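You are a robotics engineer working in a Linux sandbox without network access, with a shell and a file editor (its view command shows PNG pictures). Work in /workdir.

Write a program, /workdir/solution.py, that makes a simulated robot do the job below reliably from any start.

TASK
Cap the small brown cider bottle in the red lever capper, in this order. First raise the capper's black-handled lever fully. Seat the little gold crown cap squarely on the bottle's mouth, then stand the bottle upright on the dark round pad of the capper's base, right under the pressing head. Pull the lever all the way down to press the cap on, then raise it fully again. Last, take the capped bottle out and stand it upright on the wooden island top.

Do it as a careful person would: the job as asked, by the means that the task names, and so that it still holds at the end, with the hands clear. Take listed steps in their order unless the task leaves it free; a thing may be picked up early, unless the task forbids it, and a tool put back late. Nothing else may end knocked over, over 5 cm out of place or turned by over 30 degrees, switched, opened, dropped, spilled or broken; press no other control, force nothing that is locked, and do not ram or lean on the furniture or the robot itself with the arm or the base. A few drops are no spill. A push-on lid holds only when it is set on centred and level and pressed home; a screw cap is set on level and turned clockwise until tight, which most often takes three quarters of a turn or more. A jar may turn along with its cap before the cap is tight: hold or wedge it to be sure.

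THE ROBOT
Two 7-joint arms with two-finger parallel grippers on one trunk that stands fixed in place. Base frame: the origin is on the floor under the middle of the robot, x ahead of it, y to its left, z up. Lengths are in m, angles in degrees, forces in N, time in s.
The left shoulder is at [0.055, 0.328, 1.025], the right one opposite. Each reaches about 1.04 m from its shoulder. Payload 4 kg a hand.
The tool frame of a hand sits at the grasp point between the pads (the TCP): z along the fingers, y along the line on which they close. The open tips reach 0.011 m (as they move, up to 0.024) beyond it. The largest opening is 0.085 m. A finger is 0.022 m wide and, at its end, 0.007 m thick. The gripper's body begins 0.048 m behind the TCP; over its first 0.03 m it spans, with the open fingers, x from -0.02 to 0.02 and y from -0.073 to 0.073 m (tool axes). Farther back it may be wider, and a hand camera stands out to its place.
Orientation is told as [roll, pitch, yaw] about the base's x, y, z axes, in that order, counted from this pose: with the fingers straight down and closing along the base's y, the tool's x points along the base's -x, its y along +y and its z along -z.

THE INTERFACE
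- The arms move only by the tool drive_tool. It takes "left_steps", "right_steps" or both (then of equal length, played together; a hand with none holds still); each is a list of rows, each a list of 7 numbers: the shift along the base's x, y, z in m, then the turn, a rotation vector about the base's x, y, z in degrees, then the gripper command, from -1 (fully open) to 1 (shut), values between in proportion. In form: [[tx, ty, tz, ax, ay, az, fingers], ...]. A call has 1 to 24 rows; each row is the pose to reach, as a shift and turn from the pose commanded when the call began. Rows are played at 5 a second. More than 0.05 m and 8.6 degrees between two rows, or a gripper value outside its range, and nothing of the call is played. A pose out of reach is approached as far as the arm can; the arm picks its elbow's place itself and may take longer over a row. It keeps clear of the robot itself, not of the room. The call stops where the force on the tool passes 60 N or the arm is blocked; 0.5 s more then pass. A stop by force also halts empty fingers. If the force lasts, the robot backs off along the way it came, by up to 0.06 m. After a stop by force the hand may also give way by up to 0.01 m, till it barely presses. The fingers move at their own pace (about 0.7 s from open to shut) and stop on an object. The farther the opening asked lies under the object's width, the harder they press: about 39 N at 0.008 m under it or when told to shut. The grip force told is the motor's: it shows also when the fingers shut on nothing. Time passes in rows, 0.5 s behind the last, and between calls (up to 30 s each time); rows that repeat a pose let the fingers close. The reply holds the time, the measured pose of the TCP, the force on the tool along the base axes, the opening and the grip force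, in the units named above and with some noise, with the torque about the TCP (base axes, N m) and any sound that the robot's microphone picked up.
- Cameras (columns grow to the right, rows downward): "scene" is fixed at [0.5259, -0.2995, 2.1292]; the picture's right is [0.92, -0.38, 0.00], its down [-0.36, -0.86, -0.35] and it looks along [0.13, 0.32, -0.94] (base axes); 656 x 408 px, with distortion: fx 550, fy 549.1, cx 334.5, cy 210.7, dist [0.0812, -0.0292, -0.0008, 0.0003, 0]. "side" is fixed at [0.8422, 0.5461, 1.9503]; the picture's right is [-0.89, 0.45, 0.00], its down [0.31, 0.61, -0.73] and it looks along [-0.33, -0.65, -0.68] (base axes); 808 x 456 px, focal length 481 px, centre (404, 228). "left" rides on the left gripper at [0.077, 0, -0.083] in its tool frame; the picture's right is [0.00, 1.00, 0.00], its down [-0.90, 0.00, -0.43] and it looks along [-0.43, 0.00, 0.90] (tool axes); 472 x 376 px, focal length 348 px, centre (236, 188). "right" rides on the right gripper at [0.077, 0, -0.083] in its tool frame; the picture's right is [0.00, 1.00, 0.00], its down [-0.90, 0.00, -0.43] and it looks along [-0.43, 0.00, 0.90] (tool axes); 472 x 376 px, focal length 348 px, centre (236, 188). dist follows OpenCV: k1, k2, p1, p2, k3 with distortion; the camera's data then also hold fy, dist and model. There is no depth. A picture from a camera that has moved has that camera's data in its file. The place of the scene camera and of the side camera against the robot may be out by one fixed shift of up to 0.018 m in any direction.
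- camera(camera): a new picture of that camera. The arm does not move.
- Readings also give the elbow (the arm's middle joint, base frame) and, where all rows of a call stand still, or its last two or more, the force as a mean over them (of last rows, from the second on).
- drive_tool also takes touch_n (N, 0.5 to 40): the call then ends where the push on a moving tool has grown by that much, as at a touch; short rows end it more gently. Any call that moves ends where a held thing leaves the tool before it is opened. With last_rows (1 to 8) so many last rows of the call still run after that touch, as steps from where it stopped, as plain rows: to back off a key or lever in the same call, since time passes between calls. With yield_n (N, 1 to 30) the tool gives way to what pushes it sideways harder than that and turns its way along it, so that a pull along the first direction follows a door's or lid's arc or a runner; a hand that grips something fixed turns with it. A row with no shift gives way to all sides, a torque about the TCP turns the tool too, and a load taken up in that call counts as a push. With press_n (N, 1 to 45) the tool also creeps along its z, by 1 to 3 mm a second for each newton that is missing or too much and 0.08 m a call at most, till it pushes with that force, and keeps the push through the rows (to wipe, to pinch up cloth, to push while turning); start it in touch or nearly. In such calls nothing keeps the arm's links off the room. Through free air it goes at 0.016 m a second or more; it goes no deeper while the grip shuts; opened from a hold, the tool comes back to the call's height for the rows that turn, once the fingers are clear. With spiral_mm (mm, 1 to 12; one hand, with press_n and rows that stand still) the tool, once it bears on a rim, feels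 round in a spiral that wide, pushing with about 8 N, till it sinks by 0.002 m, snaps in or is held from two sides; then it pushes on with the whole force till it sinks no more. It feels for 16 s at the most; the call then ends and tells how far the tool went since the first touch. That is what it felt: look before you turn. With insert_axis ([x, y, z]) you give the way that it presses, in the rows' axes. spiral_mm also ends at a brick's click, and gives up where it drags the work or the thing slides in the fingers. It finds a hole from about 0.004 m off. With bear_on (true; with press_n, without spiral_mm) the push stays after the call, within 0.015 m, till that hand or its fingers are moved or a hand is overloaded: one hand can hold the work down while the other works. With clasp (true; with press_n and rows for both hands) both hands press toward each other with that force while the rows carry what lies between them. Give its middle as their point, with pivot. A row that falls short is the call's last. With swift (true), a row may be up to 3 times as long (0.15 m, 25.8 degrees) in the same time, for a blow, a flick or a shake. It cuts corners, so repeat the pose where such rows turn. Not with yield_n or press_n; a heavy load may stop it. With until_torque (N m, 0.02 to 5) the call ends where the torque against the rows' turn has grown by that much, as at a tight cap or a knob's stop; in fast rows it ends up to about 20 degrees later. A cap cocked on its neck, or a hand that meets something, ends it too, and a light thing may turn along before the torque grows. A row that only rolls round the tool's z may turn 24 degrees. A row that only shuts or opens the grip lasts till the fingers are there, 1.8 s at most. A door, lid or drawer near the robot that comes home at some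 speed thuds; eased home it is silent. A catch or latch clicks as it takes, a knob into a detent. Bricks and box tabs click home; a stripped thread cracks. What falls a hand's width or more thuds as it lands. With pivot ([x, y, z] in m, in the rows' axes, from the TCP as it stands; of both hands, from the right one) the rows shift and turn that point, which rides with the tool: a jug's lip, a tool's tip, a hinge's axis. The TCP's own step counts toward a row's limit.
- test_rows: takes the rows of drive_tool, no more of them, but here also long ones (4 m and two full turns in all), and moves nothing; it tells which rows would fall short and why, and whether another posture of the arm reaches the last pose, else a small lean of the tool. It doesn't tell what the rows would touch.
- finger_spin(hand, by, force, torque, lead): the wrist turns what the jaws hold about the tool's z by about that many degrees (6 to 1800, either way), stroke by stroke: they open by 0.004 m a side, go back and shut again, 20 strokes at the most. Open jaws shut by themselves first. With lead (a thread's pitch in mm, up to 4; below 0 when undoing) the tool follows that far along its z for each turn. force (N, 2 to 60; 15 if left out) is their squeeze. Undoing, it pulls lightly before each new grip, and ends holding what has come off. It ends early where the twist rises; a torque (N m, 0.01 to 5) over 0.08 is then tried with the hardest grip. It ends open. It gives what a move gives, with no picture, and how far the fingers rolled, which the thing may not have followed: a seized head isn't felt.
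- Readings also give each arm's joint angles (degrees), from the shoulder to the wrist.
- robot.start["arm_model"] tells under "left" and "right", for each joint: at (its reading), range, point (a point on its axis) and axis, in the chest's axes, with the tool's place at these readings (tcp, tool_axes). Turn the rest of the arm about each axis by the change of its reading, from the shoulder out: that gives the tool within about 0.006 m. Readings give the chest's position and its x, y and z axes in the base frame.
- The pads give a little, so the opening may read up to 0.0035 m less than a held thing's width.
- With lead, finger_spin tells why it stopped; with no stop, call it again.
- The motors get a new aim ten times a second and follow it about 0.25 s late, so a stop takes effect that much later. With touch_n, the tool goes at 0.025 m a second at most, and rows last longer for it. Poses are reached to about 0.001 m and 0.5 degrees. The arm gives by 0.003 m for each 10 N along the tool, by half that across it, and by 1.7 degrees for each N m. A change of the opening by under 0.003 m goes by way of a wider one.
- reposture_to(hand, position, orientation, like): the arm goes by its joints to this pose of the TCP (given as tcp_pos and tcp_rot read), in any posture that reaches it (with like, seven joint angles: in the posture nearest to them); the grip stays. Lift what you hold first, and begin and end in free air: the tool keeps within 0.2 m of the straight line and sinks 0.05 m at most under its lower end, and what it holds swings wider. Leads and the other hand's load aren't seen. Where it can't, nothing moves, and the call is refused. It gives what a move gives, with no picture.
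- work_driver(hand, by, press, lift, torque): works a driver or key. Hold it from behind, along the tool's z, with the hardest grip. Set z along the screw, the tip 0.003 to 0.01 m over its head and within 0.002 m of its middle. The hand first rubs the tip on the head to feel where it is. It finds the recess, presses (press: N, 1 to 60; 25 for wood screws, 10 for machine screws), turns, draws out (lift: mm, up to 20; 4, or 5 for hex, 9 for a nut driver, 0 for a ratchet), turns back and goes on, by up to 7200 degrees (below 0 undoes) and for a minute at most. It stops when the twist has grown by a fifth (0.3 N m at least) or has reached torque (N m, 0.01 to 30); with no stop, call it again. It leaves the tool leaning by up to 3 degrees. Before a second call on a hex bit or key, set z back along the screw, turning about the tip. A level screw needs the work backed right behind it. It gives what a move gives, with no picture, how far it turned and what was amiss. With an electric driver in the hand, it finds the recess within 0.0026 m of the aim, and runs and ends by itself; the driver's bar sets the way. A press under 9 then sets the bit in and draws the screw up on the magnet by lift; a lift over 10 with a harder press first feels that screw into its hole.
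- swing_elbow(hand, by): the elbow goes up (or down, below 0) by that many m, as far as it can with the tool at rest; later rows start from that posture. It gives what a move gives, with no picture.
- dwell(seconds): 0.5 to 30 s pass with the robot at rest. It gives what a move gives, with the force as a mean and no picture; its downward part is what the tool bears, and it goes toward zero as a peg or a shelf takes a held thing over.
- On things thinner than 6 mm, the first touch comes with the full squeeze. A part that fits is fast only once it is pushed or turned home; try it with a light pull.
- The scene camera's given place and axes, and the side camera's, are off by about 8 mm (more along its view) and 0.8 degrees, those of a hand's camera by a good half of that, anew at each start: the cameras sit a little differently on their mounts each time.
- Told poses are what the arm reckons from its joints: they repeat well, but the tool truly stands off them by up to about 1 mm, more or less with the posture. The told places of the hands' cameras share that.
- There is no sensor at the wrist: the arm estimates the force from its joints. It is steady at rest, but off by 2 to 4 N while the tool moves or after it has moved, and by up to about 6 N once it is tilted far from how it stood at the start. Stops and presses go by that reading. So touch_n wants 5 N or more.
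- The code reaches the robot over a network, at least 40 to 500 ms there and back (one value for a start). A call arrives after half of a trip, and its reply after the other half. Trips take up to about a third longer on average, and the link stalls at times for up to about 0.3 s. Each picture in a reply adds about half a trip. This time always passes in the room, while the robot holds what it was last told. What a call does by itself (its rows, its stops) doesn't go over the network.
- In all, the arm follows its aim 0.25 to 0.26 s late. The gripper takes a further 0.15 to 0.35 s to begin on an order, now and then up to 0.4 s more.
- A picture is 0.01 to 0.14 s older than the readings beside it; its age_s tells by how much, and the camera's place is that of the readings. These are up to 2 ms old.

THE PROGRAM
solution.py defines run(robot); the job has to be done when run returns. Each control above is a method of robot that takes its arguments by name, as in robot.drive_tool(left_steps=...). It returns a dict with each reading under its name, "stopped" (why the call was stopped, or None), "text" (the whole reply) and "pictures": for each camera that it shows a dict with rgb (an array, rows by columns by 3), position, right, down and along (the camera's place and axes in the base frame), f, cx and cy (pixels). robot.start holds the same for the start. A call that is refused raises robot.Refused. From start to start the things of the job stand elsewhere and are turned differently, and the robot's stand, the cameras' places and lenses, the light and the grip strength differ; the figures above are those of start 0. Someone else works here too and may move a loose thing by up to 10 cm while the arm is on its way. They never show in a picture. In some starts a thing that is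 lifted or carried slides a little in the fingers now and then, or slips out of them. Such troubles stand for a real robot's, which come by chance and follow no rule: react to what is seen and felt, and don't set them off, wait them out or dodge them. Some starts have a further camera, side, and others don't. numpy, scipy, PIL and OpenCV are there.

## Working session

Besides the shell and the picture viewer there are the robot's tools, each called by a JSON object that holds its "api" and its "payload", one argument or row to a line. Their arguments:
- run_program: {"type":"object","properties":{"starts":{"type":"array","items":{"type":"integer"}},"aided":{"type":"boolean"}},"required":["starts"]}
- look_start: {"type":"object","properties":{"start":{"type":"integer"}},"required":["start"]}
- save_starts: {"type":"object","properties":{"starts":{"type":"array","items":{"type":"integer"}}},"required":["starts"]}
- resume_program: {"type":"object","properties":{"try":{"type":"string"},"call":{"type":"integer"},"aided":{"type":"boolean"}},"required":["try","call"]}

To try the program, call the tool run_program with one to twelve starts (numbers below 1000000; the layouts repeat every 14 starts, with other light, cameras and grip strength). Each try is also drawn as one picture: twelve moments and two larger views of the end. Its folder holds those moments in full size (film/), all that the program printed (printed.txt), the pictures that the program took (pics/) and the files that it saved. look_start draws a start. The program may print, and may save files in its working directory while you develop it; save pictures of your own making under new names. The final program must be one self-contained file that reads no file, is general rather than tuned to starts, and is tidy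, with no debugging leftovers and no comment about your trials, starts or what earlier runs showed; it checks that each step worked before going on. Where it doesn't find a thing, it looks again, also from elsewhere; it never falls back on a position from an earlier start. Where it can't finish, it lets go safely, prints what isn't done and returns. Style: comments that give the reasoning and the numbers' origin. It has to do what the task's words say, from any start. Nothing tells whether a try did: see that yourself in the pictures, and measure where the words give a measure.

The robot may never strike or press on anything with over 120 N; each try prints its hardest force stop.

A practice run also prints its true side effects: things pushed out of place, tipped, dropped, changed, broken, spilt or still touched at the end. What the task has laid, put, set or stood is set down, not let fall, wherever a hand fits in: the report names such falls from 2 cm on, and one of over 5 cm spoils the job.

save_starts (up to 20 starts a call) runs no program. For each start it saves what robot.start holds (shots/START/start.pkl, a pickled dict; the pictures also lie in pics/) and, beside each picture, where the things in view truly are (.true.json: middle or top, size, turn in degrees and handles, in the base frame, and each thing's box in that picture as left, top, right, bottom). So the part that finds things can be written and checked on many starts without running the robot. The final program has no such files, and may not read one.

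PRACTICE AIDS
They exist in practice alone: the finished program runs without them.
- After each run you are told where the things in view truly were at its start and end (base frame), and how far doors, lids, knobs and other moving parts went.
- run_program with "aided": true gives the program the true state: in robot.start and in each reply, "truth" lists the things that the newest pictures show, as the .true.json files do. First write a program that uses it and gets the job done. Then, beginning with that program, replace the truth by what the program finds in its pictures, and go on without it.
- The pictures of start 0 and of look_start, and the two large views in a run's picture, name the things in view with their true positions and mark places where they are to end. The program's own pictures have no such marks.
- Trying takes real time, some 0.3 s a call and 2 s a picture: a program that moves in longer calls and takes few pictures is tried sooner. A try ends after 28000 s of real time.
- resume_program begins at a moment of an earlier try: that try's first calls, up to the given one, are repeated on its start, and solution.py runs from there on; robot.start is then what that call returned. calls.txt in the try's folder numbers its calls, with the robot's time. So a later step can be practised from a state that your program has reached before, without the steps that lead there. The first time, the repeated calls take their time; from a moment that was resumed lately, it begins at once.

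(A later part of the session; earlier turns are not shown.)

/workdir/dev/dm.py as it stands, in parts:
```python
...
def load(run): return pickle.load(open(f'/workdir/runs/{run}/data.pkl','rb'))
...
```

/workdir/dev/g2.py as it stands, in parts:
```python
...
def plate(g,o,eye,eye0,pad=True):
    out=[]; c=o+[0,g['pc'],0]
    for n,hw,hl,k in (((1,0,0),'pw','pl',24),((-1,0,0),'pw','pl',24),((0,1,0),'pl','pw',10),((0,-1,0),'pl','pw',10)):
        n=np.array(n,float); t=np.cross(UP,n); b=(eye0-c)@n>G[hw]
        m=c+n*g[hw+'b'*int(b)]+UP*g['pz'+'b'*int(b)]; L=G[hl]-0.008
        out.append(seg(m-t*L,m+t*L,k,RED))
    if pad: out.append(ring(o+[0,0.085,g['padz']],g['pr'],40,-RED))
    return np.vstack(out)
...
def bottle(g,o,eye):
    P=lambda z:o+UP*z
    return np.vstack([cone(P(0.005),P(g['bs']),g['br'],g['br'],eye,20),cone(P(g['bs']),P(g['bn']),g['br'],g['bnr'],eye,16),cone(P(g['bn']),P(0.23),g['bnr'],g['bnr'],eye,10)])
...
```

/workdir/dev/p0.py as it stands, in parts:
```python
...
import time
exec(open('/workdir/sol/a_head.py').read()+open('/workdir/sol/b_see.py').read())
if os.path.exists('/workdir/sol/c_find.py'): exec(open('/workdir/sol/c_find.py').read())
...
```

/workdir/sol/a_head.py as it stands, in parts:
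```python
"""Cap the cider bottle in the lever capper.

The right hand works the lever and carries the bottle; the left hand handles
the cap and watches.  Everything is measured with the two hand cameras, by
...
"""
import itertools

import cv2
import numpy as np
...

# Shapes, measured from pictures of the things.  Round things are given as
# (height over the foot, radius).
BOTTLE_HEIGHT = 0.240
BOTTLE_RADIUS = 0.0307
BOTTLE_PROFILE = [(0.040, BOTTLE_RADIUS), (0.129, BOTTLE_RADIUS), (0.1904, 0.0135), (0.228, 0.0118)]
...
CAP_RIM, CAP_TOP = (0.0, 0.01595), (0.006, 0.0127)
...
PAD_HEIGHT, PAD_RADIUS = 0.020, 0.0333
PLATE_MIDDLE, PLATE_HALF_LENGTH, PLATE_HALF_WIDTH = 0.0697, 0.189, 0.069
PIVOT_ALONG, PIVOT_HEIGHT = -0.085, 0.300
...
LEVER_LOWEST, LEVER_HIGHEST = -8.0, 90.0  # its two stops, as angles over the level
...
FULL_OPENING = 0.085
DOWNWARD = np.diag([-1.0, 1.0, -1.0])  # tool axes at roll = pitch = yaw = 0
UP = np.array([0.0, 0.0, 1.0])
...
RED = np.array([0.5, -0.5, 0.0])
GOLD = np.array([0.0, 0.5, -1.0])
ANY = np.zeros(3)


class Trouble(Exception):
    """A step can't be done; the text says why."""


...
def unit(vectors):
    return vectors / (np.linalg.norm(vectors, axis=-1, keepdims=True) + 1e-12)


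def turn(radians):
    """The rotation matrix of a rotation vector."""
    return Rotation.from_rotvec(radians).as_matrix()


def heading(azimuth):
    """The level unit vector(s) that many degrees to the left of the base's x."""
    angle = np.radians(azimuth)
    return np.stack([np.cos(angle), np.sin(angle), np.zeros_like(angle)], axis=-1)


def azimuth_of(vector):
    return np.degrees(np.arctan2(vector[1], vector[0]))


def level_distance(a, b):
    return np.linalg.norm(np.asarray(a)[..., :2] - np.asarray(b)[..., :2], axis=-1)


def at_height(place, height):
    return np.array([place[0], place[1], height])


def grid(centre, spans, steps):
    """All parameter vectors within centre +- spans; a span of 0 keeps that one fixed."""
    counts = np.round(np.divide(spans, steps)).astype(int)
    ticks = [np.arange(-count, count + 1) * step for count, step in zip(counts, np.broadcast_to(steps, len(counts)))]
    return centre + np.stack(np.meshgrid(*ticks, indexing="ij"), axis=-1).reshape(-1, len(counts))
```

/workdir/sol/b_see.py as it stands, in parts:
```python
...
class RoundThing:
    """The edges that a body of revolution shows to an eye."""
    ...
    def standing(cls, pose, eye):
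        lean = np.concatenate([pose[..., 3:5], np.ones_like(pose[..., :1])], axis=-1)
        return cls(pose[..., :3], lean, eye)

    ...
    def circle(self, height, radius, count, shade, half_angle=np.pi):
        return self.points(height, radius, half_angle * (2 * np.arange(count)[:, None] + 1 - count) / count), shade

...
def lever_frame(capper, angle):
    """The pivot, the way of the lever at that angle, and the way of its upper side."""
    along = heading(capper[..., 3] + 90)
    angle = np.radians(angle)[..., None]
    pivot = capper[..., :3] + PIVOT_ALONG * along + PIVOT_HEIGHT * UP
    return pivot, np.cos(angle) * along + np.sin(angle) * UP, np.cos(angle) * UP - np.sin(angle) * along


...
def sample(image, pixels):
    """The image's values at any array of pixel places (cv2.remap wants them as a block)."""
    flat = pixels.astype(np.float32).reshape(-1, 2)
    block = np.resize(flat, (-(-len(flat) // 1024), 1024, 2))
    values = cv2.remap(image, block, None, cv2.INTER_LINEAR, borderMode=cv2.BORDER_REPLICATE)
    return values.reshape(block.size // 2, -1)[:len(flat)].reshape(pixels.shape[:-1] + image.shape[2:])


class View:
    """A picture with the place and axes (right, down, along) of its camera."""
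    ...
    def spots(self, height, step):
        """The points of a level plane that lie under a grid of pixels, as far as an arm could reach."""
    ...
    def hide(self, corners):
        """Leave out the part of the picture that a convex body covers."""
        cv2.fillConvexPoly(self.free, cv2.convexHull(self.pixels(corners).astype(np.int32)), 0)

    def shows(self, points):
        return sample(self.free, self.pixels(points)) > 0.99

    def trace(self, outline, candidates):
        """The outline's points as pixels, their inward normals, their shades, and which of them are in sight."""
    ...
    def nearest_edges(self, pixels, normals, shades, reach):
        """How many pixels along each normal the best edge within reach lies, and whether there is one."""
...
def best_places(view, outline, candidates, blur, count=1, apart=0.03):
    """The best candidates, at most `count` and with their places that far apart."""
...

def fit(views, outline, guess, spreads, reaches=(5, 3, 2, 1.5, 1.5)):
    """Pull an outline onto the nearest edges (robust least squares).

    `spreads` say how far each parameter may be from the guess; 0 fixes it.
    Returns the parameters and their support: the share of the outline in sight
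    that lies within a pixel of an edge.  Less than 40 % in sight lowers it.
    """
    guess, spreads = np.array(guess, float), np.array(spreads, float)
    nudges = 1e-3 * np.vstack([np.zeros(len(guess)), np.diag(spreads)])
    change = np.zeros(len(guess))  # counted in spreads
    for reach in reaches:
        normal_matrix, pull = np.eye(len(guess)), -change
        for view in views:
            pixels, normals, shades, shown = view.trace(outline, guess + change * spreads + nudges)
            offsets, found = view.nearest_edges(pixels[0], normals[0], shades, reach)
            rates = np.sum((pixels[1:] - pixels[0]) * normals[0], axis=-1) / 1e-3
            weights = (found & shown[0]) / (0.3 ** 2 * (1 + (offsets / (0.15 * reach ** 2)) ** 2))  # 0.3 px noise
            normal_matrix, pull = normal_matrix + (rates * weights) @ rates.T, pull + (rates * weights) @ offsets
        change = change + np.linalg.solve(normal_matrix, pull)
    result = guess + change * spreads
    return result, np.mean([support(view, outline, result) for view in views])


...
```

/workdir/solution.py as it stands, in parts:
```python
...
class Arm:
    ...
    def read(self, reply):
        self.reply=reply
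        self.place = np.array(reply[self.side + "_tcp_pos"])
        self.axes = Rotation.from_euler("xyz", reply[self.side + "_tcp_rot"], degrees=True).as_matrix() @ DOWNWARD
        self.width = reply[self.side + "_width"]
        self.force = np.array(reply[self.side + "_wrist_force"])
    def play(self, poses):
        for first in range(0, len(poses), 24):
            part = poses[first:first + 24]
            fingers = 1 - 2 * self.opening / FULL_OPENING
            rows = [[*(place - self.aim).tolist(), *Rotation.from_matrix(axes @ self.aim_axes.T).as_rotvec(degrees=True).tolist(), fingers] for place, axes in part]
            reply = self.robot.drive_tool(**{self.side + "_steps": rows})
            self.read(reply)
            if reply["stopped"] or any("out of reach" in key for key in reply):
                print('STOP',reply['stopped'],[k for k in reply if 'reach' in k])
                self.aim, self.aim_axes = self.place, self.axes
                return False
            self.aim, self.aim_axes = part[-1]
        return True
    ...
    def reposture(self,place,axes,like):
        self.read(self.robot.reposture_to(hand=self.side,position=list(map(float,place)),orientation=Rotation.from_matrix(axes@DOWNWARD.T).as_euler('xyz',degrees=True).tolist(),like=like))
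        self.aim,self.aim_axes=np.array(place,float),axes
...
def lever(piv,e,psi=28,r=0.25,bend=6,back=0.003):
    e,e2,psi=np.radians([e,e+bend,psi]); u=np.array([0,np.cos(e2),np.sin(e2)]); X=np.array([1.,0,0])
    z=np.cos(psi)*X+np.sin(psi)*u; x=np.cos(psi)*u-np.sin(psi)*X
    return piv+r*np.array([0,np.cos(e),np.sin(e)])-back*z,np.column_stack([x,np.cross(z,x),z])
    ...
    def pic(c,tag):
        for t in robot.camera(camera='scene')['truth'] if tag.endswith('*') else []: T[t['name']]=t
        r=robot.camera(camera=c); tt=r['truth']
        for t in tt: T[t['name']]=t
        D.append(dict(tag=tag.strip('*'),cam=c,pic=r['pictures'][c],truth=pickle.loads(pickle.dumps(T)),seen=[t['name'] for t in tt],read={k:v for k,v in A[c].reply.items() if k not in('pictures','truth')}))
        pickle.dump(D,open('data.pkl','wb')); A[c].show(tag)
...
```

```bash
cd /workdir && python - <<'E'
s=open('sol/a_head.py').read()
s=s.replace("import itertools\n\n","")
s=s.replace("GOLD = np.array([0.0, 0.5, -1.0])\n","")
s=s.replace('''class Trouble(Exception):
    """A step can't be done; the text says why."""
''','''class Setback(Exception):
    """A try at a step went wrong; another look and another try may mend it."""


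class Trouble(Exception):
    """The job can't be finished."""
''')
s=s.replace('''def grid(centre''','''def upright(feet):
    """The poses of things that stand at these places without any lean."""
    return np.concatenate([feet, np.zeros(feet.shape[:-1] + (2,))], axis=-1)


def lean_of(pose):
    return np.degrees(np.arctan(np.hypot(pose[3], pose[4])))


def plate_gap(capper, places):
    """How far places lie outside the capper's plate; below 0 they are over it."""
    offsets = places[..., :3] - capper[:3]
    return np.maximum(np.abs(offsets @ heading(capper[3])) - PLATE_HALF_WIDTH,
                      np.abs(offsets @ heading(capper[3] + 90) - PLATE_MIDDLE) - PLATE_HALF_LENGTH)


def grounded(capper, places):
    """The places, brought down to what is under them: the plate or the table."""
    heights = capper[2] + PAD_HEIGHT * (plate_gap(capper, places) < 0)
    return np.concatenate([places[..., :2], heights[..., None]], axis=-1)


def edge_gap(edge, places):
    """How far places lie behind the island's front edge."""
    return (places[..., :3] - edge[:3]) @ heading(edge[3])


def grid(centre''')
open('sol/a_head.py','w').write(s)
s=open('sol/b_see.py').read()
s=s.replace("def fit(views, outline, guess, spreads, reaches=(5, 3, 2, 1.5, 1.5)):","def fit(view, outline, guess, spreads, reach):")
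a=s.index("    for reach in reaches:"); 
s=s[:a]+'''    for reach in np.geomspace(reach, 1.5, 8):
        pixels, normals, shades, shown = view.trace(outline, guess + change * spreads + nudges)
        offsets, found = view.nearest_edges(pixels[0], normals[0], shades, reach)
        rates = np.sum((pixels[1:] - pixels[0]) * normals[0], axis=-1) / 1e-3
        # Edges are good to 0.3 pixels; as the reach shrinks, far ones count less and less.
        weighted = rates * (found & shown[0]) / (0.3 ** 2 * (1 + (offsets / (0.15 * reach ** 2)) ** 2))
        change += np.linalg.solve(np.eye(len(guess)) + weighted @ rates.T, weighted @ offsets - change)
    on_edge = found & shown[0] & (np.abs(offsets) < 1)
    return guess + change * spreads, on_edge.sum() / max(shown[0].sum(), 0.4 * len(on_edge))


'''
s=s.replace('''    """Pull an outline onto the nearest edges (robust least squares).
''','''    """Pull an outline onto the edges within `reach` pixels (robust least squares).
''')
s=s.replace('''    def shows(self, points):''','''    def hide_round(self, pose, circles):
        """The same for a round thing, given by some of its circles, with a margin of 2 mm."""
        thing = RoundThing.standing(pose, self.place)
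        self.hide(np.vstack([thing.circle(height, radius + 0.002, 24, ANY)[0] for height, radius in circles]))

    def hide_bottle(self, pose):
        self.hide_round(pose, [(0, BOTTLE_RADIUS), BOTTLE_PROFILE[1], (BOTTLE_HEIGHT + CAP_TOP[0], CAP_RIM[1])])

    def colours(self, points):
        """Red, green and blue at these points, each as an array."""
        return np.moveaxis(sample(self.rgb, self.pixels(points)), -1, 0)

    def shows(self, points):''')
open('sol/b_see.py','w').write(s)
E
cat > sol/c_find.py <<'E'
# ---------------------------------------------------------------- finding things
# Each finder returns what it measured, or None.  Things in plain sight get a
# support of 0.7 to 1, and chance likenesses less than 0.55.

def best_fit(view, outline, guesses, spreads, reach=5, least=0.6):
    fits = [fit(view, outline, guess, spreads, reach) for guess in guesses]
    result, support = max(fits, key=lambda pair: pair[1], default=(None, 0))
    return result if support >= least else None


def nearby(view, outline, expected, span):
    """The best guess, in steps of two pixels, for a thing within `span` of where it is expected."""
    distance = min(np.linalg.norm(points - view.place, axis=-1).min() for points, _ in outline(expected, view.place))
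    return best_places(view, outline, grid(expected, [span, span, 0, 0, 0], 2 * distance / view.focal), 1.5)


def find_mount(view):
    """How the camera truly sits on the hand, from a view (in tool axes) of the open fingers."""
    mount = np.zeros(6)
    # The told place is off by about 5 mm each way; more than three times that is searched.
    for span, step, blur in ((0.018, 0.0015, 3), (0.002, 0.0005, 1.5)):
        mount, = best_places(view, finger_outline, grid(mount, [span] * 3 + [0] * 3, step), blur)
    return best_fit(view, finger_outline, [mount], [0.006] * 6, least=0.75)


def find_capper(view, table=None):
    """First the dark pad on red, then the plate round it.  The plate's known size gives the table's height."""
    heights = np.arange(0.74, 0.99, 0.04) if table is None else [table]  # any kitchen worktop
    pads = np.vstack([view.spots(height + PAD_HEIGHT, 3) for height in heights]) - PAD_HEIGHT * UP
    guesses = []
    for pad in best_places(view, pad_outline, upright(pads), 2.5, count=3, apart=0.1):
        ray = pad[:3] + PAD_HEIGHT * UP - view.place
        rises = np.arange(-0.06, 0.061, 0.01) if table is None else [0.0]
        plates = [[*(pad[:3] + rise * ray / ray[2]), yaw, 0] for rise in rises for yaw in range(-180, 180, 2)]
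        guesses += best_places(view, plate_outline, np.array(plates), 3)
    return best_fit(view, plate_outline, guesses, [0.01, 0.01, 0.02 if table is None else 0, 3, 0])


def check_capper(view, capper):
    return best_fit(view, plate_outline, nearby(view, plate_outline, capper, 0.008), [0.003, 0.003, 0, 0.5, 0], least=0.5)


def find_lever(view, capper, play):
    """The capper with its lever's angle; `play` is how far off the capper may stand."""
    middle = np.r_[capper[:4], (LEVER_LOWEST + LEVER_HIGHEST) / 2]
    candidates = grid(middle, [play, play, 0, 0, 52], [0.003, 0.003, 1, 1, 0.5])
    guesses = best_places(view, lever_outline, candidates, 3)
    return best_fit(view, lever_outline, guesses, [0.002, 0.002, 0, 0.1, 2], least=0.5)


def find_front_edge(view, table):
    edges = grid(np.array([0.55, view.place[1] / 2, table, 0]), [0.25, 0, 0, 20], [0.004, 1, 1, 1])
    return best_fit(view, front_edge_outline, best_places(view, front_edge_outline, edges, 3), [0.01, 0, 0, 2], least=0.5)


def find_bottle(view, capper):
    feet = grounded(capper, view.spots(capper[2] + BOTTLE_HEIGHT / 2, 3))
    guesses = best_places(view, bottle_outline, upright(feet), 2.5, count=4)
    return best_fit(view, bottle_outline, guesses, [0.01, 0.01, 0, 0, 0])


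def check_bottle(view, bottle, held=False):
    """Glass mirrors the room near its rim, so the search lands some pixels inside; the long reach mends that."""
    spreads = [0.004, 0.004, 0.004, 0.03, 0.03] if held else [0.005, 0.005, 0, 0, 0]
    guesses = [bottle] + nearby(view, bottle_outline, bottle, 0.012)
    return best_fit(view, bottle_outline, guesses, spreads, reach=10, least=0.45)


def check_mouth(view, bottle):
    return best_fit(view, mouth_outline, nearby(view, mouth_outline, bottle, 0.015), [0.003, 0.003, 0, 0, 0], 3, 0.7)


def cap_coloured(view, poses):
    """Whether the top of a cap at each pose is gold, or white where it mirrors a lamp: not red, blue or black."""
    red, green, blue = view.colours(RoundThing.standing(poses, view.place).circle(CAP_TOP[0], 0.007, 8, ANY)[0])
    return np.all((green > 0.65 * red) & (red > 0.9 * blue) & (red > 0.3 * np.median(view.rgb[..., 0])), axis=-1)


def find_cap(view, capper, edge):
    """A cap on the table or the plate, within 0.3 m of the front edge: farther back no hand gets at it."""
    poses = upright(grounded(capper, view.spots(capper[2], 2)))
    poses = poses[(np.abs(edge_gap(edge, poses) - 0.15) < 0.15) & cap_coloured(view, poses)]
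    guesses = best_places(view, cap_outline, poses, 0.7, count=3)
    return best_fit(view, cap_outline, guesses, [0.003, 0.003, 0, 0, 0], 2, 0.7)


def check_cap(view, cap, span=0.012, play=0.001):
    """`play` is how unsure its height is."""
    found = best_fit(view, cap_outline, nearby(view, cap_outline, cap, span), [0.003, 0.003, play, 0.1, 0.1], 3)
    return found if found is not None and cap_coloured(view, found) else None


def is_bare(view, spot):
    """Whether there is only wood within 5 cm of a spot on the table: the hue there is that of most of the table."""
    points = grid(spot, [0.05, 0.05, 0], 0.01)
    points = points[level_distance(points, spot) < 0.051]
    hues, usual = (np.diff(np.log(view.colours(where) + 15), axis=0) for where in (points, view.spots(spot[2], 8)))
    return view.shows(points).all() and np.mean(np.abs(hues.T - np.median(usual, axis=1)) > 0.18) < 0.03


E
cat > sol/d_arm.py <<'E'
# ---------------------------------------------------------------- the arms

def tool_axes(azimuth, dip):
    """The fingers point that way and that far under the level; they close sideways, with the camera on top."""
    cos, sin = np.cos(np.radians(dip)), np.sin(np.radians(dip))
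    x, z = sin * heading(azimuth) + cos * UP, cos * heading(azimuth) - sin * UP
    return np.column_stack([x, np.cross(z, x), z])


class Arm:
    """One arm with its camera.  Rows count from the commanded pose, so that is kept as the aim."""

    def __init__(self, robot, side):
        self.robot, self.side = robot, side
        self.shoulder = np.array([0.055, 0.328 if side == "left" else -0.328, 1.025])
        self.read(robot.start)
        self.aim, self.aim_axes = self.place, self.axes
        self.opening = FULL_OPENING
        self.load = None  # the foot and the axis of the held thing, in tool axes
        told = robot.start["pictures"][side]
        self.eye = (told["position"] - self.place) @ self.axes
        self.eye_axes = self.axes.T @ np.column_stack([told["right"], told["down"], told["along"]])

    def read(self, reply):
        self.place = np.array(reply[self.side + "_tcp_pos"])
        self.axes = Rotation.from_euler("xyz", reply[self.side + "_tcp_rot"], degrees=True).as_matrix() @ DOWNWARD
        self.width = reply[self.side + "_width"]

    def reaches(self, poses):
        """The wrist, 0.31 m behind the TCP, can be 0.27 to 0.70 m from the shoulder; a margin is kept."""
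        return all(0.28 < np.linalg.norm(place - 0.31 * axes[:, 2] - self.shoulder) < 0.685 for place, axes in poses)

    def reposture(self, pose, like):
        place, axes = pose
        angles = Rotation.from_matrix(axes @ DOWNWARD.T).as_euler("xyz", degrees=True)
        self.read(self.robot.reposture_to(hand=self.side, position=place.tolist(), orientation=angles.tolist(), like=like))
        self.aim, self.aim_axes = pose

    def follow(self, poses, step=0.04, swing=7.0):
        """Go through the poses on straight lines.  Returns False if the arm was stopped or fell short."""
        poses = in_steps([(self.aim, self.aim_axes)] + poses, step, swing)
        fingers = 1 - 2 * self.opening / FULL_OPENING
        for first in range(0, len(poses), 24):
            part = poses[first:first + 24]
            rows = [np.r_[place - self.aim, Rotation.from_matrix(axes @ self.aim_axes.T).as_rotvec(degrees=True), fingers]
                    for place, axes in part]
            reply = self.robot.drive_tool(**{self.side + "_steps": np.array(rows).tolist()})
            self.read(reply)
            if reply["stopped"] or any("out of reach" in key for key in reply):
                self.aim, self.aim_axes = self.place, self.axes
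                return False
            self.aim, self.aim_axes = part[-1]
        return True

    def shift(self, by, step=0.04):
        return self.follow([(self.aim + by, self.aim_axes)], step)

    def move(self, *poses, step=0.04, swing=7.0):
        """A move through free air, where the tool arrives within about 1 mm."""
        if not self.follow(list(poses), step, swing) or np.linalg.norm(self.place - self.aim) > 0.005:
            raise Setback(f"the {self.side} hand was stopped on its way")

    def grip(self, opening):
        self.opening = opening
        self.follow([(self.aim, self.aim_axes)] * 2)

    def touch_down(self, height, slack=0.005):
        """Sink from just over that height till something bears the hand, and stay there without pushing.

        The force reading is off by several newtons, but a hand that lags 1.8 mm
        behind its aim is surely borne, and then pushes with about 5 N.
        """
        self.follow([(at_height(self.aim, height + 0.004), self.aim_axes)], step=0.005)
        while self.place[2] - self.aim[2] < 0.0018:
            if self.aim[2] < height - slack - 0.002 or not self.shift(-0.003 * UP):
                raise Setback(f"the {self.side} hand felt nothing under it")
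        self.follow([(at_height(self.aim, self.place[2]), self.aim_axes)])

    def picture(self):
        return self.robot.camera(camera=self.side)["pictures"][self.side]

    def calibrate(self):
        """Correct the camera's told place and axes by the look of the fingers, whose places are known."""
        mount = find_mount(View(self.picture(), self.eye, self.eye_axes))
        if mount is not None:
            self.eye, self.eye_axes = self.eye + mount[:3], turn(mount[3:]) @ self.eye_axes
        return mount

    def look(self):
        view = View(self.picture(), self.place + self.axes @ self.eye, self.axes @ self.eye_axes)
        # The fingers are left out.  Their tips swing forward from 11 to 24 mm as they close.
        half, tip = self.width / 2, 0.024 - 0.013 * (self.width / FULL_OPENING) ** 2
        section = [(-0.001, 0.001), (0.009, 0.001), (0.03, -0.04), (0.06, -0.06), (-0.001, -0.06)]
        for side in (-1, 1):
            corners = np.array([(x, side * (half + y), tip + z) for x in (-0.012, 0.012) for y, z in section])
            view.hide(self.place + corners @ self.axes.T)
        return view

    def hold(self, pose):
        self.load = np.array([pose[:3] - self.place, [pose[3], pose[4], 1]]) @ self.axes

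    def load_pose(self):
        foot, axis = self.load @ self.axes.T
        return np.r_[self.place + foot, axis[:2] / axis[2]]

    def pose_for_load(self, foot, axes):
        """The tool's pose that has the load stand at `foot`.  A lean under 3 degrees is within the error of sight."""
        correction = np.cross(unit(axes @ self.load[1]), UP)
        if np.linalg.norm(correction) > np.radians(3):
            axes = turn(correction) @ axes
        return foot - axes @ self.load[0], axes


def in_steps(poses, step, swing):
    """The way through the poses, without the first, in steps of at most `step` m and `swing` degrees."""
    steps = []
    for (start, start_axes), (end, end_axes) in zip(poses, poses[1:]):
        twist = Rotation.from_matrix(end_axes @ start_axes.T).as_rotvec()
        count = int(np.ceil(max(1, np.linalg.norm(end - start) / step, np.degrees(np.linalg.norm(twist)) / swing)))
        steps += [(start + (end - start) * k / count, turn(twist * k / count) @ start_axes) for k in range(1, count + 1)]
    return steps


# ---------------------------------------------------------------- grips and room for them
# For judging room, the hand and the things are filled with balls (x, y, z, radius).

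def hand_balls(opening):
    finger, tip = opening / 2 + 0.004, 0.024 - 0.013 * (opening / FULL_OPENING) ** 2
    return np.array(
        [(0, 0, z, 0.046) for z in np.arange(-0.33, -0.1, 0.03)]                        # wrist and gripper
        + [(0, y, -0.063, 0.027) for y in (-0.046, 0, 0.046)]                           # knuckles
        + [(0, y, -0.025, 0.016) for y in (-finger - 0.006, finger + 0.006)]            # fingers
        + [(x, y, tip - 0.006, 0.006) for x in (-0.005, 0.005) for y in (-finger, finger)]
        + [(0.077, 0, -0.095, 0.026)]                                                   # camera
        + [(0.058, y, -0.155, 0.022) for y in (-0.028, 0, 0.028)])                      # the bar behind it


def row_of_balls(start, end, radius):
    count = 2 + int(np.linalg.norm(end - start) / radius)
    return np.column_stack([np.linspace(start, end, count), np.full(count, radius)])


def bottle_balls(bottle):
    """Blown up by 8 mm, since it tips over so easily."""
    foot, shoulder, top = (bottle[:3] + height * UP for height in (0, 0.135, BOTTLE_HEIGHT - 0.01))
    return np.vstack([row_of_balls(foot, shoulder, BOTTLE_RADIUS + 0.008), row_of_balls(shoulder, top, CAP_RIM[1] + 0.008)])


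def capper_balls(capper):
    """The column, the lever and the pressing head, which hangs 85 mm out and 50 mm deep under the lever."""
    pivot, outward, upper = lever_frame(capper, capper[4])
    head = pivot + 0.085 * outward
    return np.vstack([row_of_balls(pivot - PIVOT_HEIGHT * UP, pivot, 0.022), row_of_balls(pivot, pivot + 0.32 * outward, 0.018),
                      row_of_balls(head, head - 0.035 * upper, 0.028)])


def plate_balls(capper):
    corners = [capper[:3] + 0.01 * UP + across * (PLATE_HALF_WIDTH - 0.01) * heading(capper[3])
               + (PLATE_MIDDLE + along * (PLATE_HALF_LENGTH - 0.01)) * heading(capper[3] + 90)
               for across, along in ((1, 1), (1, -1), (-1, -1), (-1, 1), (1, 1))]
    return np.vstack([row_of_balls(start, end, 0.01) for start, end in zip(corners, corners[1:])])


def room(poses, opening, obstacles):
    """The least gap between the hand, on its way through the poses, and the obstacles."""
    hand = hand_balls(opening)
    middles = np.array([place + hand[:, :3] @ axes.T for place, axes in poses[:1] + in_steps(poses, 0.01, 3)])
    gaps = np.linalg.norm(middles[:, :, None] - obstacles[:, :3], axis=-1) - hand[:, 3:] - obstacles[:, 3]
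    return gaps.min()


def lever_grip(capper, angle, back=0.003):
    """The hand lies round the middle of the handle, a finger over and one under it, and turns with the lever.

    It comes 28 degrees aslant, from the side of the pivot, which keeps the wrist
    within reach over the whole swing.  The handle is bent up by 6 degrees.
    """
    pivot, outward, _ = lever_frame(capper, angle)
    _, handle, _ = lever_frame(capper, angle + 6)
    cos, sin = np.cos(np.radians(28)), np.sin(np.radians(28))
    x, z = cos * handle - sin * heading(capper[3]), cos * heading(capper[3]) + sin * handle
    return pivot + 0.25 * outward - back * z, np.column_stack([x, np.cross(z, x), z])


def lever_angle_at(capper, place):
    pivot, along, _ = lever_frame(capper, 0.0)
    return np.degrees(np.arctan2(place[2] - pivot[2], (place - pivot) @ along))


def cap_way(cap, azimuth, dip, clear):
    """The way down to the cap: in from the height `clear`, two stops for a look, and the grip.

    The cap is only 6 mm high, so the lower corner of the tips, at (-10, 21.5) mm
    in tool axes, goes down to its foot.  The middle of the wedge of pad that
    then lies beside the cap is a little ahead of that corner.
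    """
    axes, slope = tool_axes(azimuth, dip), np.tan(np.radians(dip))
    grip = cap[:3] - axes @ [-0.010, 0, 0.0215] - 0.00175 * (slope - 1 / slope) * heading(azimuth)
    stops = [at_height(grip, min(grip[2] + rise, clear)) for rise in (0.15, 0.05)]
    entry = at_height(grip - 0.6 * (clear - stops[0][2]) * heading(azimuth), clear)
    return [(place, axes) for place in (entry, *stops, grip)]


def bottle_way(bottle, azimuth):
    """The way to the bottle from the side: three stops for a look, the first over its height, and the grip.

    The grip is 0.1 m up, on the straight part and over the centre of mass.  A dip
    of 8 degrees lifts the wrist clear of the table.
    """
    stops = ((0.16, 0.34), (0.115, 0.205), (0.07, 0.10), (0.004, 0.10))
    return [(bottle[:3] - back * heading(azimuth) + rise * UP, tool_axes(azimuth, 8)) for back, rise in stops]


E
cat > sol/e_job.py <<'E'
# ---------------------------------------------------------------- the job

def lookout(x, y, z, azimuth, dip):
    return np.array([x, y, z]), tool_axes(azimuth, dip)


# Places to look from and to wait at.  All lie before the island and higher than
# a bottle on it, so the straight ways between them are free.
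LEFT_WIDE, LEFT_REST = lookout(0.42, 0.17, 1.30, -18, 42), lookout(0.47, 0.45, 1.38, -40, 35)
LEFT_SLANTED = [LEFT_REST, LEFT_WIDE, lookout(0.44, 0.08, 1.32, 10, 35), lookout(0.44, 0.05, 1.32, -35, 35)]
LEFT_STEEP = [lookout(0.50, 0.02, 1.21, -20, 55), lookout(0.50, 0.30, 1.21, 0, 55), lookout(0.47, -0.16, 1.21, -35, 52),
              lookout(0.50, 0.12, 1.24, -15, 40)]
RIGHT_LOW, RIGHT_HIGH = lookout(0.46, -0.27, 1.31, 18, 25), lookout(0.52, -0.27, 1.42, 14, -20)
RIGHT_REST = lookout(0.52, -0.42, 1.36, -10, -15)
# Postures with the elbow up and the wrist untwisted; all later poses can be reached from them.
LEFT_POSTURE, RIGHT_POSTURE = [20, -20, 0, 94, 0, 54, 0], [12, -24, 5, 104, -7, 43, 10]

CAGE = 0.029          # 3 mm of play on each side of the handle, so that the arm and the hinge don't fight
CAP_OPENING = 0.040   # 4 mm of play on each side of the cap
CAP_SQUEEZE = 0.022   # 8 mm under the cap's width gives the full grip
RAISED = LEVER_HIGHEST - 1.5   # the lever's angle is seen to about 0.3 degrees
CENTRED = 0.004       # for the cap on the mouth and the bottle on the pad; places are seen to about 1 mm
MOST_SETBACKS, MOST_STEPS = 10, 30


def expect(found, otherwise):
    if found is None:
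        raise Setback(otherwise)
    return found


class Job:
    def __init__(self, robot):
        self.left, self.right = Arm(robot, "left"), Arm(robot, "right")
        self.capper = self.edge = self.bottle = self.home = None
        self.cap = None            # where the loose cap was last seen
        self.cap_grip = None       # the azimuth and dip with which it was picked up, and where it lay
        self.lever_seen = False    # whether capper[4] is the lever's angle now
        self.bottle_at = None      # "pad" or "table", once a close look has shown it
        self.capped = self.pressed = False

    # ---- what to do next

    def next_step(self):
        """The first step whose result is not seen to hold.  So a lost cap leads back to seating it."""
        if not self.lever_seen or self.capper[4] < RAISED:
            return self.raise_lever
        if not self.capped:
            return self.seat_cap if plate_gap(self.capper, self.bottle) > 0 else self.bottle_to_table
        if not self.pressed:
            return self.press if self.bottle_at == "pad" else self.bottle_to_pad
        return None if self.bottle_at == "table" else self.bottle_to_table

    def work(self):
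        self.survey()
        setbacks = 0
        for _ in range(MOST_STEPS):
            step = self.next_step()
            if step is None:
                return
            try:
                step()
            except Setback as setback:
                setbacks += 1
                if setbacks > MOST_SETBACKS:
                    raise
                print(f"Looking again: {setback}.")
                self.look_again()
        raise Trouble("the steps keep coming undone")

    def left_undone(self):
        on_table = self.pressed and self.bottle_at == "table"
        steps = (("raising the lever", self.lever_seen and self.capper[4] >= RAISED), ("seating the cap", self.capped),
                 ("pressing the cap on", self.pressed), ("standing the capped bottle on the island", on_table))
        return [name for name, done in steps if not done]

    # ---- looking round

    def seek(self, name, finder, arm, lookouts):
        for pose in lookouts:
            arm.move(pose)
            found = finder(arm)
            if found is not None:
                return found
        raise Trouble(f"{name} can't be found")

    def survey(self):
        left, right = self.left, self.right
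        right.reposture(RIGHT_LOW, RIGHT_POSTURE)
        left.reposture(LEFT_WIDE, LEFT_POSTURE)
        slanted = LEFT_SLANTED[1:] + LEFT_SLANTED[:1]
        self.seek("the right hand's fingers", Arm.calibrate, right, [RIGHT_LOW, RIGHT_HIGH, RIGHT_LOW])
        self.seek("the left hand's fingers", Arm.calibrate, left, slanted)
        right.move(RIGHT_LOW)
        view = right.look()
        self.capper = find_capper(view)
        if self.capper is None:
            self.capper = self.seek("the capper", lambda arm: find_capper(arm.look()), left, slanted)
        self.note_lever(find_lever(view, self.capper, 0))
        self.edge = self.seek("the island's edge", lambda arm: find_front_edge(arm.look(), self.capper[2]), left, slanted)
        self.home = self.bottle = self.seek("the bottle", lambda arm: find_bottle(arm.look(), self.capper), left, slanted)
        right.move(RIGHT_HIGH)

    def look_again(self):
        """After a setback anything may stand elsewhere."""
        def capper_again(arm):
            view = arm.look()
            view.hide_bottle(self.bottle)
            found = check_capper(view, self.capper)
            return find_capper(view, self.capper[2]) if found is None else found

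        self.bottle_at = None
        self.rest()
        self.bottle = self.seek("a standing bottle", lambda arm: find_bottle(arm.look(), self.capper), self.left, LEFT_SLANTED)
        self.capper = np.r_[self.seek("the capper", capper_again, self.left, LEFT_SLANTED)[:4], self.capper[4]]
        self.bottle = upright(grounded(self.capper, self.bottle))
        self.left.move(LEFT_REST)

    def note_lever(self, found):
        self.lever_seen = found is not None
        if self.lever_seen:
            self.capper = found

    def rest(self):
        self.right.follow([RIGHT_REST])
        self.left.follow([LEFT_REST])

    def clear_height(self):
        """At this height of the TCP, a hand passes 5 cm over the bottle."""
        return self.capper[2] + BOTTLE_HEIGHT + 0.08

    # ---- the lever

    def raise_lever(self):
        if not self.lever_seen:
            self.right.move(RIGHT_HIGH)
            try:
                self.note_lever(self.seek("the lever", lambda arm: find_lever(arm.look(), self.capper, 0.006),
                                          self.right, [RIGHT_HIGH, RIGHT_LOW]))
            finally:
                self.right.follow([RIGHT_HIGH])
        if self.capper[4] >= RAISED:
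            return
        if self.room_at_lever(self.bottle) < 0 < plate_gap(self.capper, self.bottle):
            self.carry_bottle(self.free_spot(lambda spot: self.room_at_lever(spot) > 0.01))
        self.right.move(RIGHT_HIGH)
        self.work_lever(press=False)

    def room_at_lever(self, bottle):
        angle = self.capper[4]
        way = [RIGHT_HIGH, lever_grip(self.capper, angle, 0.09), lever_grip(self.capper, angle), lever_grip(self.capper, angle + 25)]
        return room(way, FULL_OPENING, bottle_balls(bottle))

    def press(self):
        self.work_lever(press=True)
        if not self.pressed:
            raise Setback("the pressing head did not meet the cap")

    def work_lever(self, press):
        """Take the handle, press the cap on if asked, raise the lever, let go and see how high it stands."""
        arm = self.right
        arm.move(lever_grip(self.capper, self.capper[4], 0.09))
        self.note_lever(None)
        self.capper = expect(find_lever(arm.look(), self.capper, 0.009), "the lever is not where it was")
        try:
            arm.move(lever_grip(self.capper, self.capper[4]), step=0.02)
            self.capper = expect(find_lever(arm.look(), self.capper, 0.003), "the lever is not between the fingers")
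            arm.grip(CAGE)
            if press:
                # The head meets the cap when the lever is about level.  Aiming on to the
                # lower stop leaves the arm 3 cm short, which is a push of about 25 N: as much
                # as it gives without calling itself blocked.  The last rows hold that for 1 s.
                self.swing_lever(3, 4.5)
                self.swing_lever(LEVER_LOWEST - 0.5, 1, rest=4)
                # On a bottle without a cap, the hand would have come down to -6 degrees.
                self.pressed = -4.5 < lever_angle_at(self.capper, arm.place) < 0.5
            # The play in the fingers costs 0.4 degrees.  Only a little more is aimed
            # for, because the capper stands loose and slides from 4 N on.
            if not (self.swing_lever(LEVER_HIGHEST - 2, 4.5) and self.swing_lever(LEVER_HIGHEST + 0.7, 1, rest=2)):
                raise Setback("the lever did not come up")
        finally:
            arm.grip(FULL_OPENING)
            arm.shift(-0.09 * arm.aim_axes[:, 2])
            if arm.aim[2] < self.clear_height():
                arm.follow([RIGHT_HIGH])
        self.note_lever(expect(find_lever(arm.look(), self.capper, 0.009), "the raised lever can't be seen"))

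    def swing_lever(self, goal, pace, rest=0):
        """`pace` is in degrees a row; `rest` rows stay at the goal."""
        start = lever_angle_at(self.capper, self.right.aim)
        angles = np.linspace(start, goal, 1 + int(np.ceil(abs(goal - start) / pace)))[1:]
        return self.right.follow([lever_grip(self.capper, angle) for angle in [*angles] + [goal] * rest])

    # ---- the cap

    def seat_cap(self):
        self.pressed, self.bottle_at = False, None
        self.right.move(RIGHT_REST)
        if self.left.load is None:
            self.take_cap()
        if self.left.load is not None:
            self.put_cap()
        self.left.move(LEFT_REST)

    def seek_cap(self):
        def on_the_ground(arm):
            view = arm.look()
            view.hide_bottle(self.bottle)
            return find_cap(view, self.capper, self.edge)

        return self.seek("the cap", on_the_ground, self.left, LEFT_STEEP)

    def seat_azimuth(self, bottle):
        return 0.7 * azimuth_of(bottle[:3] - self.left.shoulder)

    def reaches_mouth(self, bottle, dip):
        way = cap_way(bottle[:3] + BOTTLE_HEIGHT * UP, self.seat_azimuth(bottle), dip, self.clear_height())
        return self.left.reaches(way)

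    def plan_cap_grip(self, cap, bottle):
        """The azimuth and dip that leave room and are nearest to the arm's easiest, or None."""
        obstacles = [capper_balls(self.capper)]
        if cap[2] < self.capper[2] + PAD_HEIGHT / 2:
            obstacles.append(plate_balls(self.capper))
        if cap[2] < self.capper[2] + BOTTLE_HEIGHT / 2:
            obstacles.append(bottle_balls(bottle))
        easiest = self.seat_azimuth(cap)
        options = [(aside, dip) for aside in range(-75, 76, 15) for dip in (55, 45, 65)]
        for aside, dip in sorted(options, key=lambda option: abs(option[0]) + 2 * abs(option[1] - 55)):
            way = cap_way(cap, easiest + aside, dip, self.clear_height())
            if self.left.reaches(way) and self.reaches_mouth(bottle, dip) and room(way, CAP_OPENING, np.vstack(obstacles)) > 0:
                return easiest + aside, dip
        return None

    def take_cap(self):
        arm = self.left
        cap = self.seek_cap() if self.cap is None else self.cap
        plan = self.plan_cap_grip(cap, self.bottle)
        self.cap = None
        if plan is None:
            self.carry_bottle(self.free_spot(lambda spot: self.plan_cap_grip(cap, spot) is not None))
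            return
        on_bottle = cap[2] > self.capper[2] + BOTTLE_HEIGHT / 2
        way = cap_way(cap, *plan, self.clear_height())
        arm.opening = CAP_OPENING
        arm.move(way[0])
        try:
            for stop in (1, 2):
                arm.move(way[stop])
                cap = expect(check_cap(arm.look(), cap), "the cap is not where it was")
                way = cap_way(cap, *plan, self.clear_height())
            grip, axes = way[-1]
            arm.move((grip + 0.01 * UP, axes))
            if on_bottle:
                arm.move((grip + 0.002 * UP, axes), step=0.005)
            else:
                # The table is felt for; the tips then need 1 mm for their swing forward as they close.
                arm.touch_down(grip[2])
                arm.shift(0.001 * UP)
            seen = expect(check_cap(arm.look(), cap, span=0.004), "the cap is not between the fingers")
            if level_distance(seen, cap) > 0.003:
                raise Setback("the cap is not in the middle between the fingers")
            arm.grip(CAP_SQUEEZE)
            arm.hold(upright(seen[:3]))
            self.cap_grip = (*plan, seen)
            arm.move((arm.aim + 0.02 * UP, axes), step=0.01)
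            self.watch_cap()
        finally:
            self.forget_lost_cap()
            arm.follow(way[2::-1])

    def forget_lost_cap(self):
        """The cap is 29 to 32 mm wide, and the pads give a little."""
        if self.left.load is not None and not 0.026 < self.left.width < 0.034:
            self.left.load = None
        if self.left.load is None and self.left.opening < CAP_OPENING:
            self.left.grip(CAP_OPENING)

    def watch_cap(self):
        """Measure the cap in the fingers, where it may have slid.  Returns the view of all else."""
        self.forget_lost_cap()
        expect(self.left.load, "the cap is not in the fingers")
        view = self.left.look()
        cap = expect(check_cap(view, self.left.load_pose(), span=0.008, play=0.002), "the cap can't be seen in the fingers")
        self.left.hold(cap)
        view.hide_round(cap, [CAP_RIM, CAP_TOP])
        return view

    def put_cap(self):
        arm, dip = self.left, self.cap_grip[1]
        if not self.reaches_mouth(self.bottle, dip):
            self.carry_bottle(self.free_spot(lambda spot: self.reaches_mouth(spot, dip)))
            return
        azimuth = self.seat_azimuth(self.bottle)

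        def over_mouth(rise, back=0.0):
            return arm.pose_for_load(self.bottle[:3] + (BOTTLE_HEIGHT + rise) * UP - back * heading(azimuth), tool_axes(azimuth, dip))

        try:
            # The cap is held 35 mm short of the mouth, so that one picture shows both.
            for rise, step in ((0.055, 0.04), (0.015, 0.02)):
                arm.move(over_mouth(rise, 0.035), step=step)
                self.bottle = expect(check_mouth(self.watch_cap(), self.bottle), "the bottle's mouth is not where it was")
            arm.move(over_mouth(0.008), step=0.02)
            self.watch_cap()
            arm.move(over_mouth(0.006))
            arm.touch_down(over_mouth(0)[0][2])
            cap = arm.load_pose()
            arm.grip(CAP_OPENING + 0.01)
            arm.load = None
            arm.move((arm.aim + 0.02 * UP, arm.aim_axes), step=0.01)
            self.judge_cap(expect(check_cap(arm.look(), upright(cap[:3]), play=0), "the cap did not stay on the mouth"))
        finally:
            self.forget_lost_cap()
            arm.follow([(at_height(arm.aim, self.clear_height()), arm.aim_axes)])

    def judge_cap(self, cap):
        """Note whether a cap that was looked for on the bottle sits squarely."""
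        self.capped = cap is not None and level_distance(cap, self.bottle) < CENTRED and lean_of(cap) < 7
        self.cap = None if self.capped else cap

    def lay_cap_back(self):
        azimuth, dip, cap = self.cap_grip
        way = cap_way(cap, azimuth, dip, self.clear_height())
        if room(way, CAP_OPENING, bottle_balls(self.bottle)) > 0 and self.left.follow(way[:-1]):
            try:
                self.left.touch_down(way[-1][0][2])
                self.left.grip(CAP_OPENING)
            finally:
                self.left.follow(way[2::-1])

    # ---- the bottle

    def bottle_to_pad(self):
        self.carry_bottle(None)

    def bottle_to_table(self):
        stands = plate_gap(self.capper, self.bottle) > BOTTLE_RADIUS and edge_gap(self.edge, self.bottle) > BOTTLE_RADIUS + 0.02
        self.carry_bottle(self.bottle[:3] if stands else self.free_spot())

    def free_spot(self, suits=lambda spot: True):
        """A bare spot well behind the front edge and off the plate, as near as may be to where the bottle first stood."""
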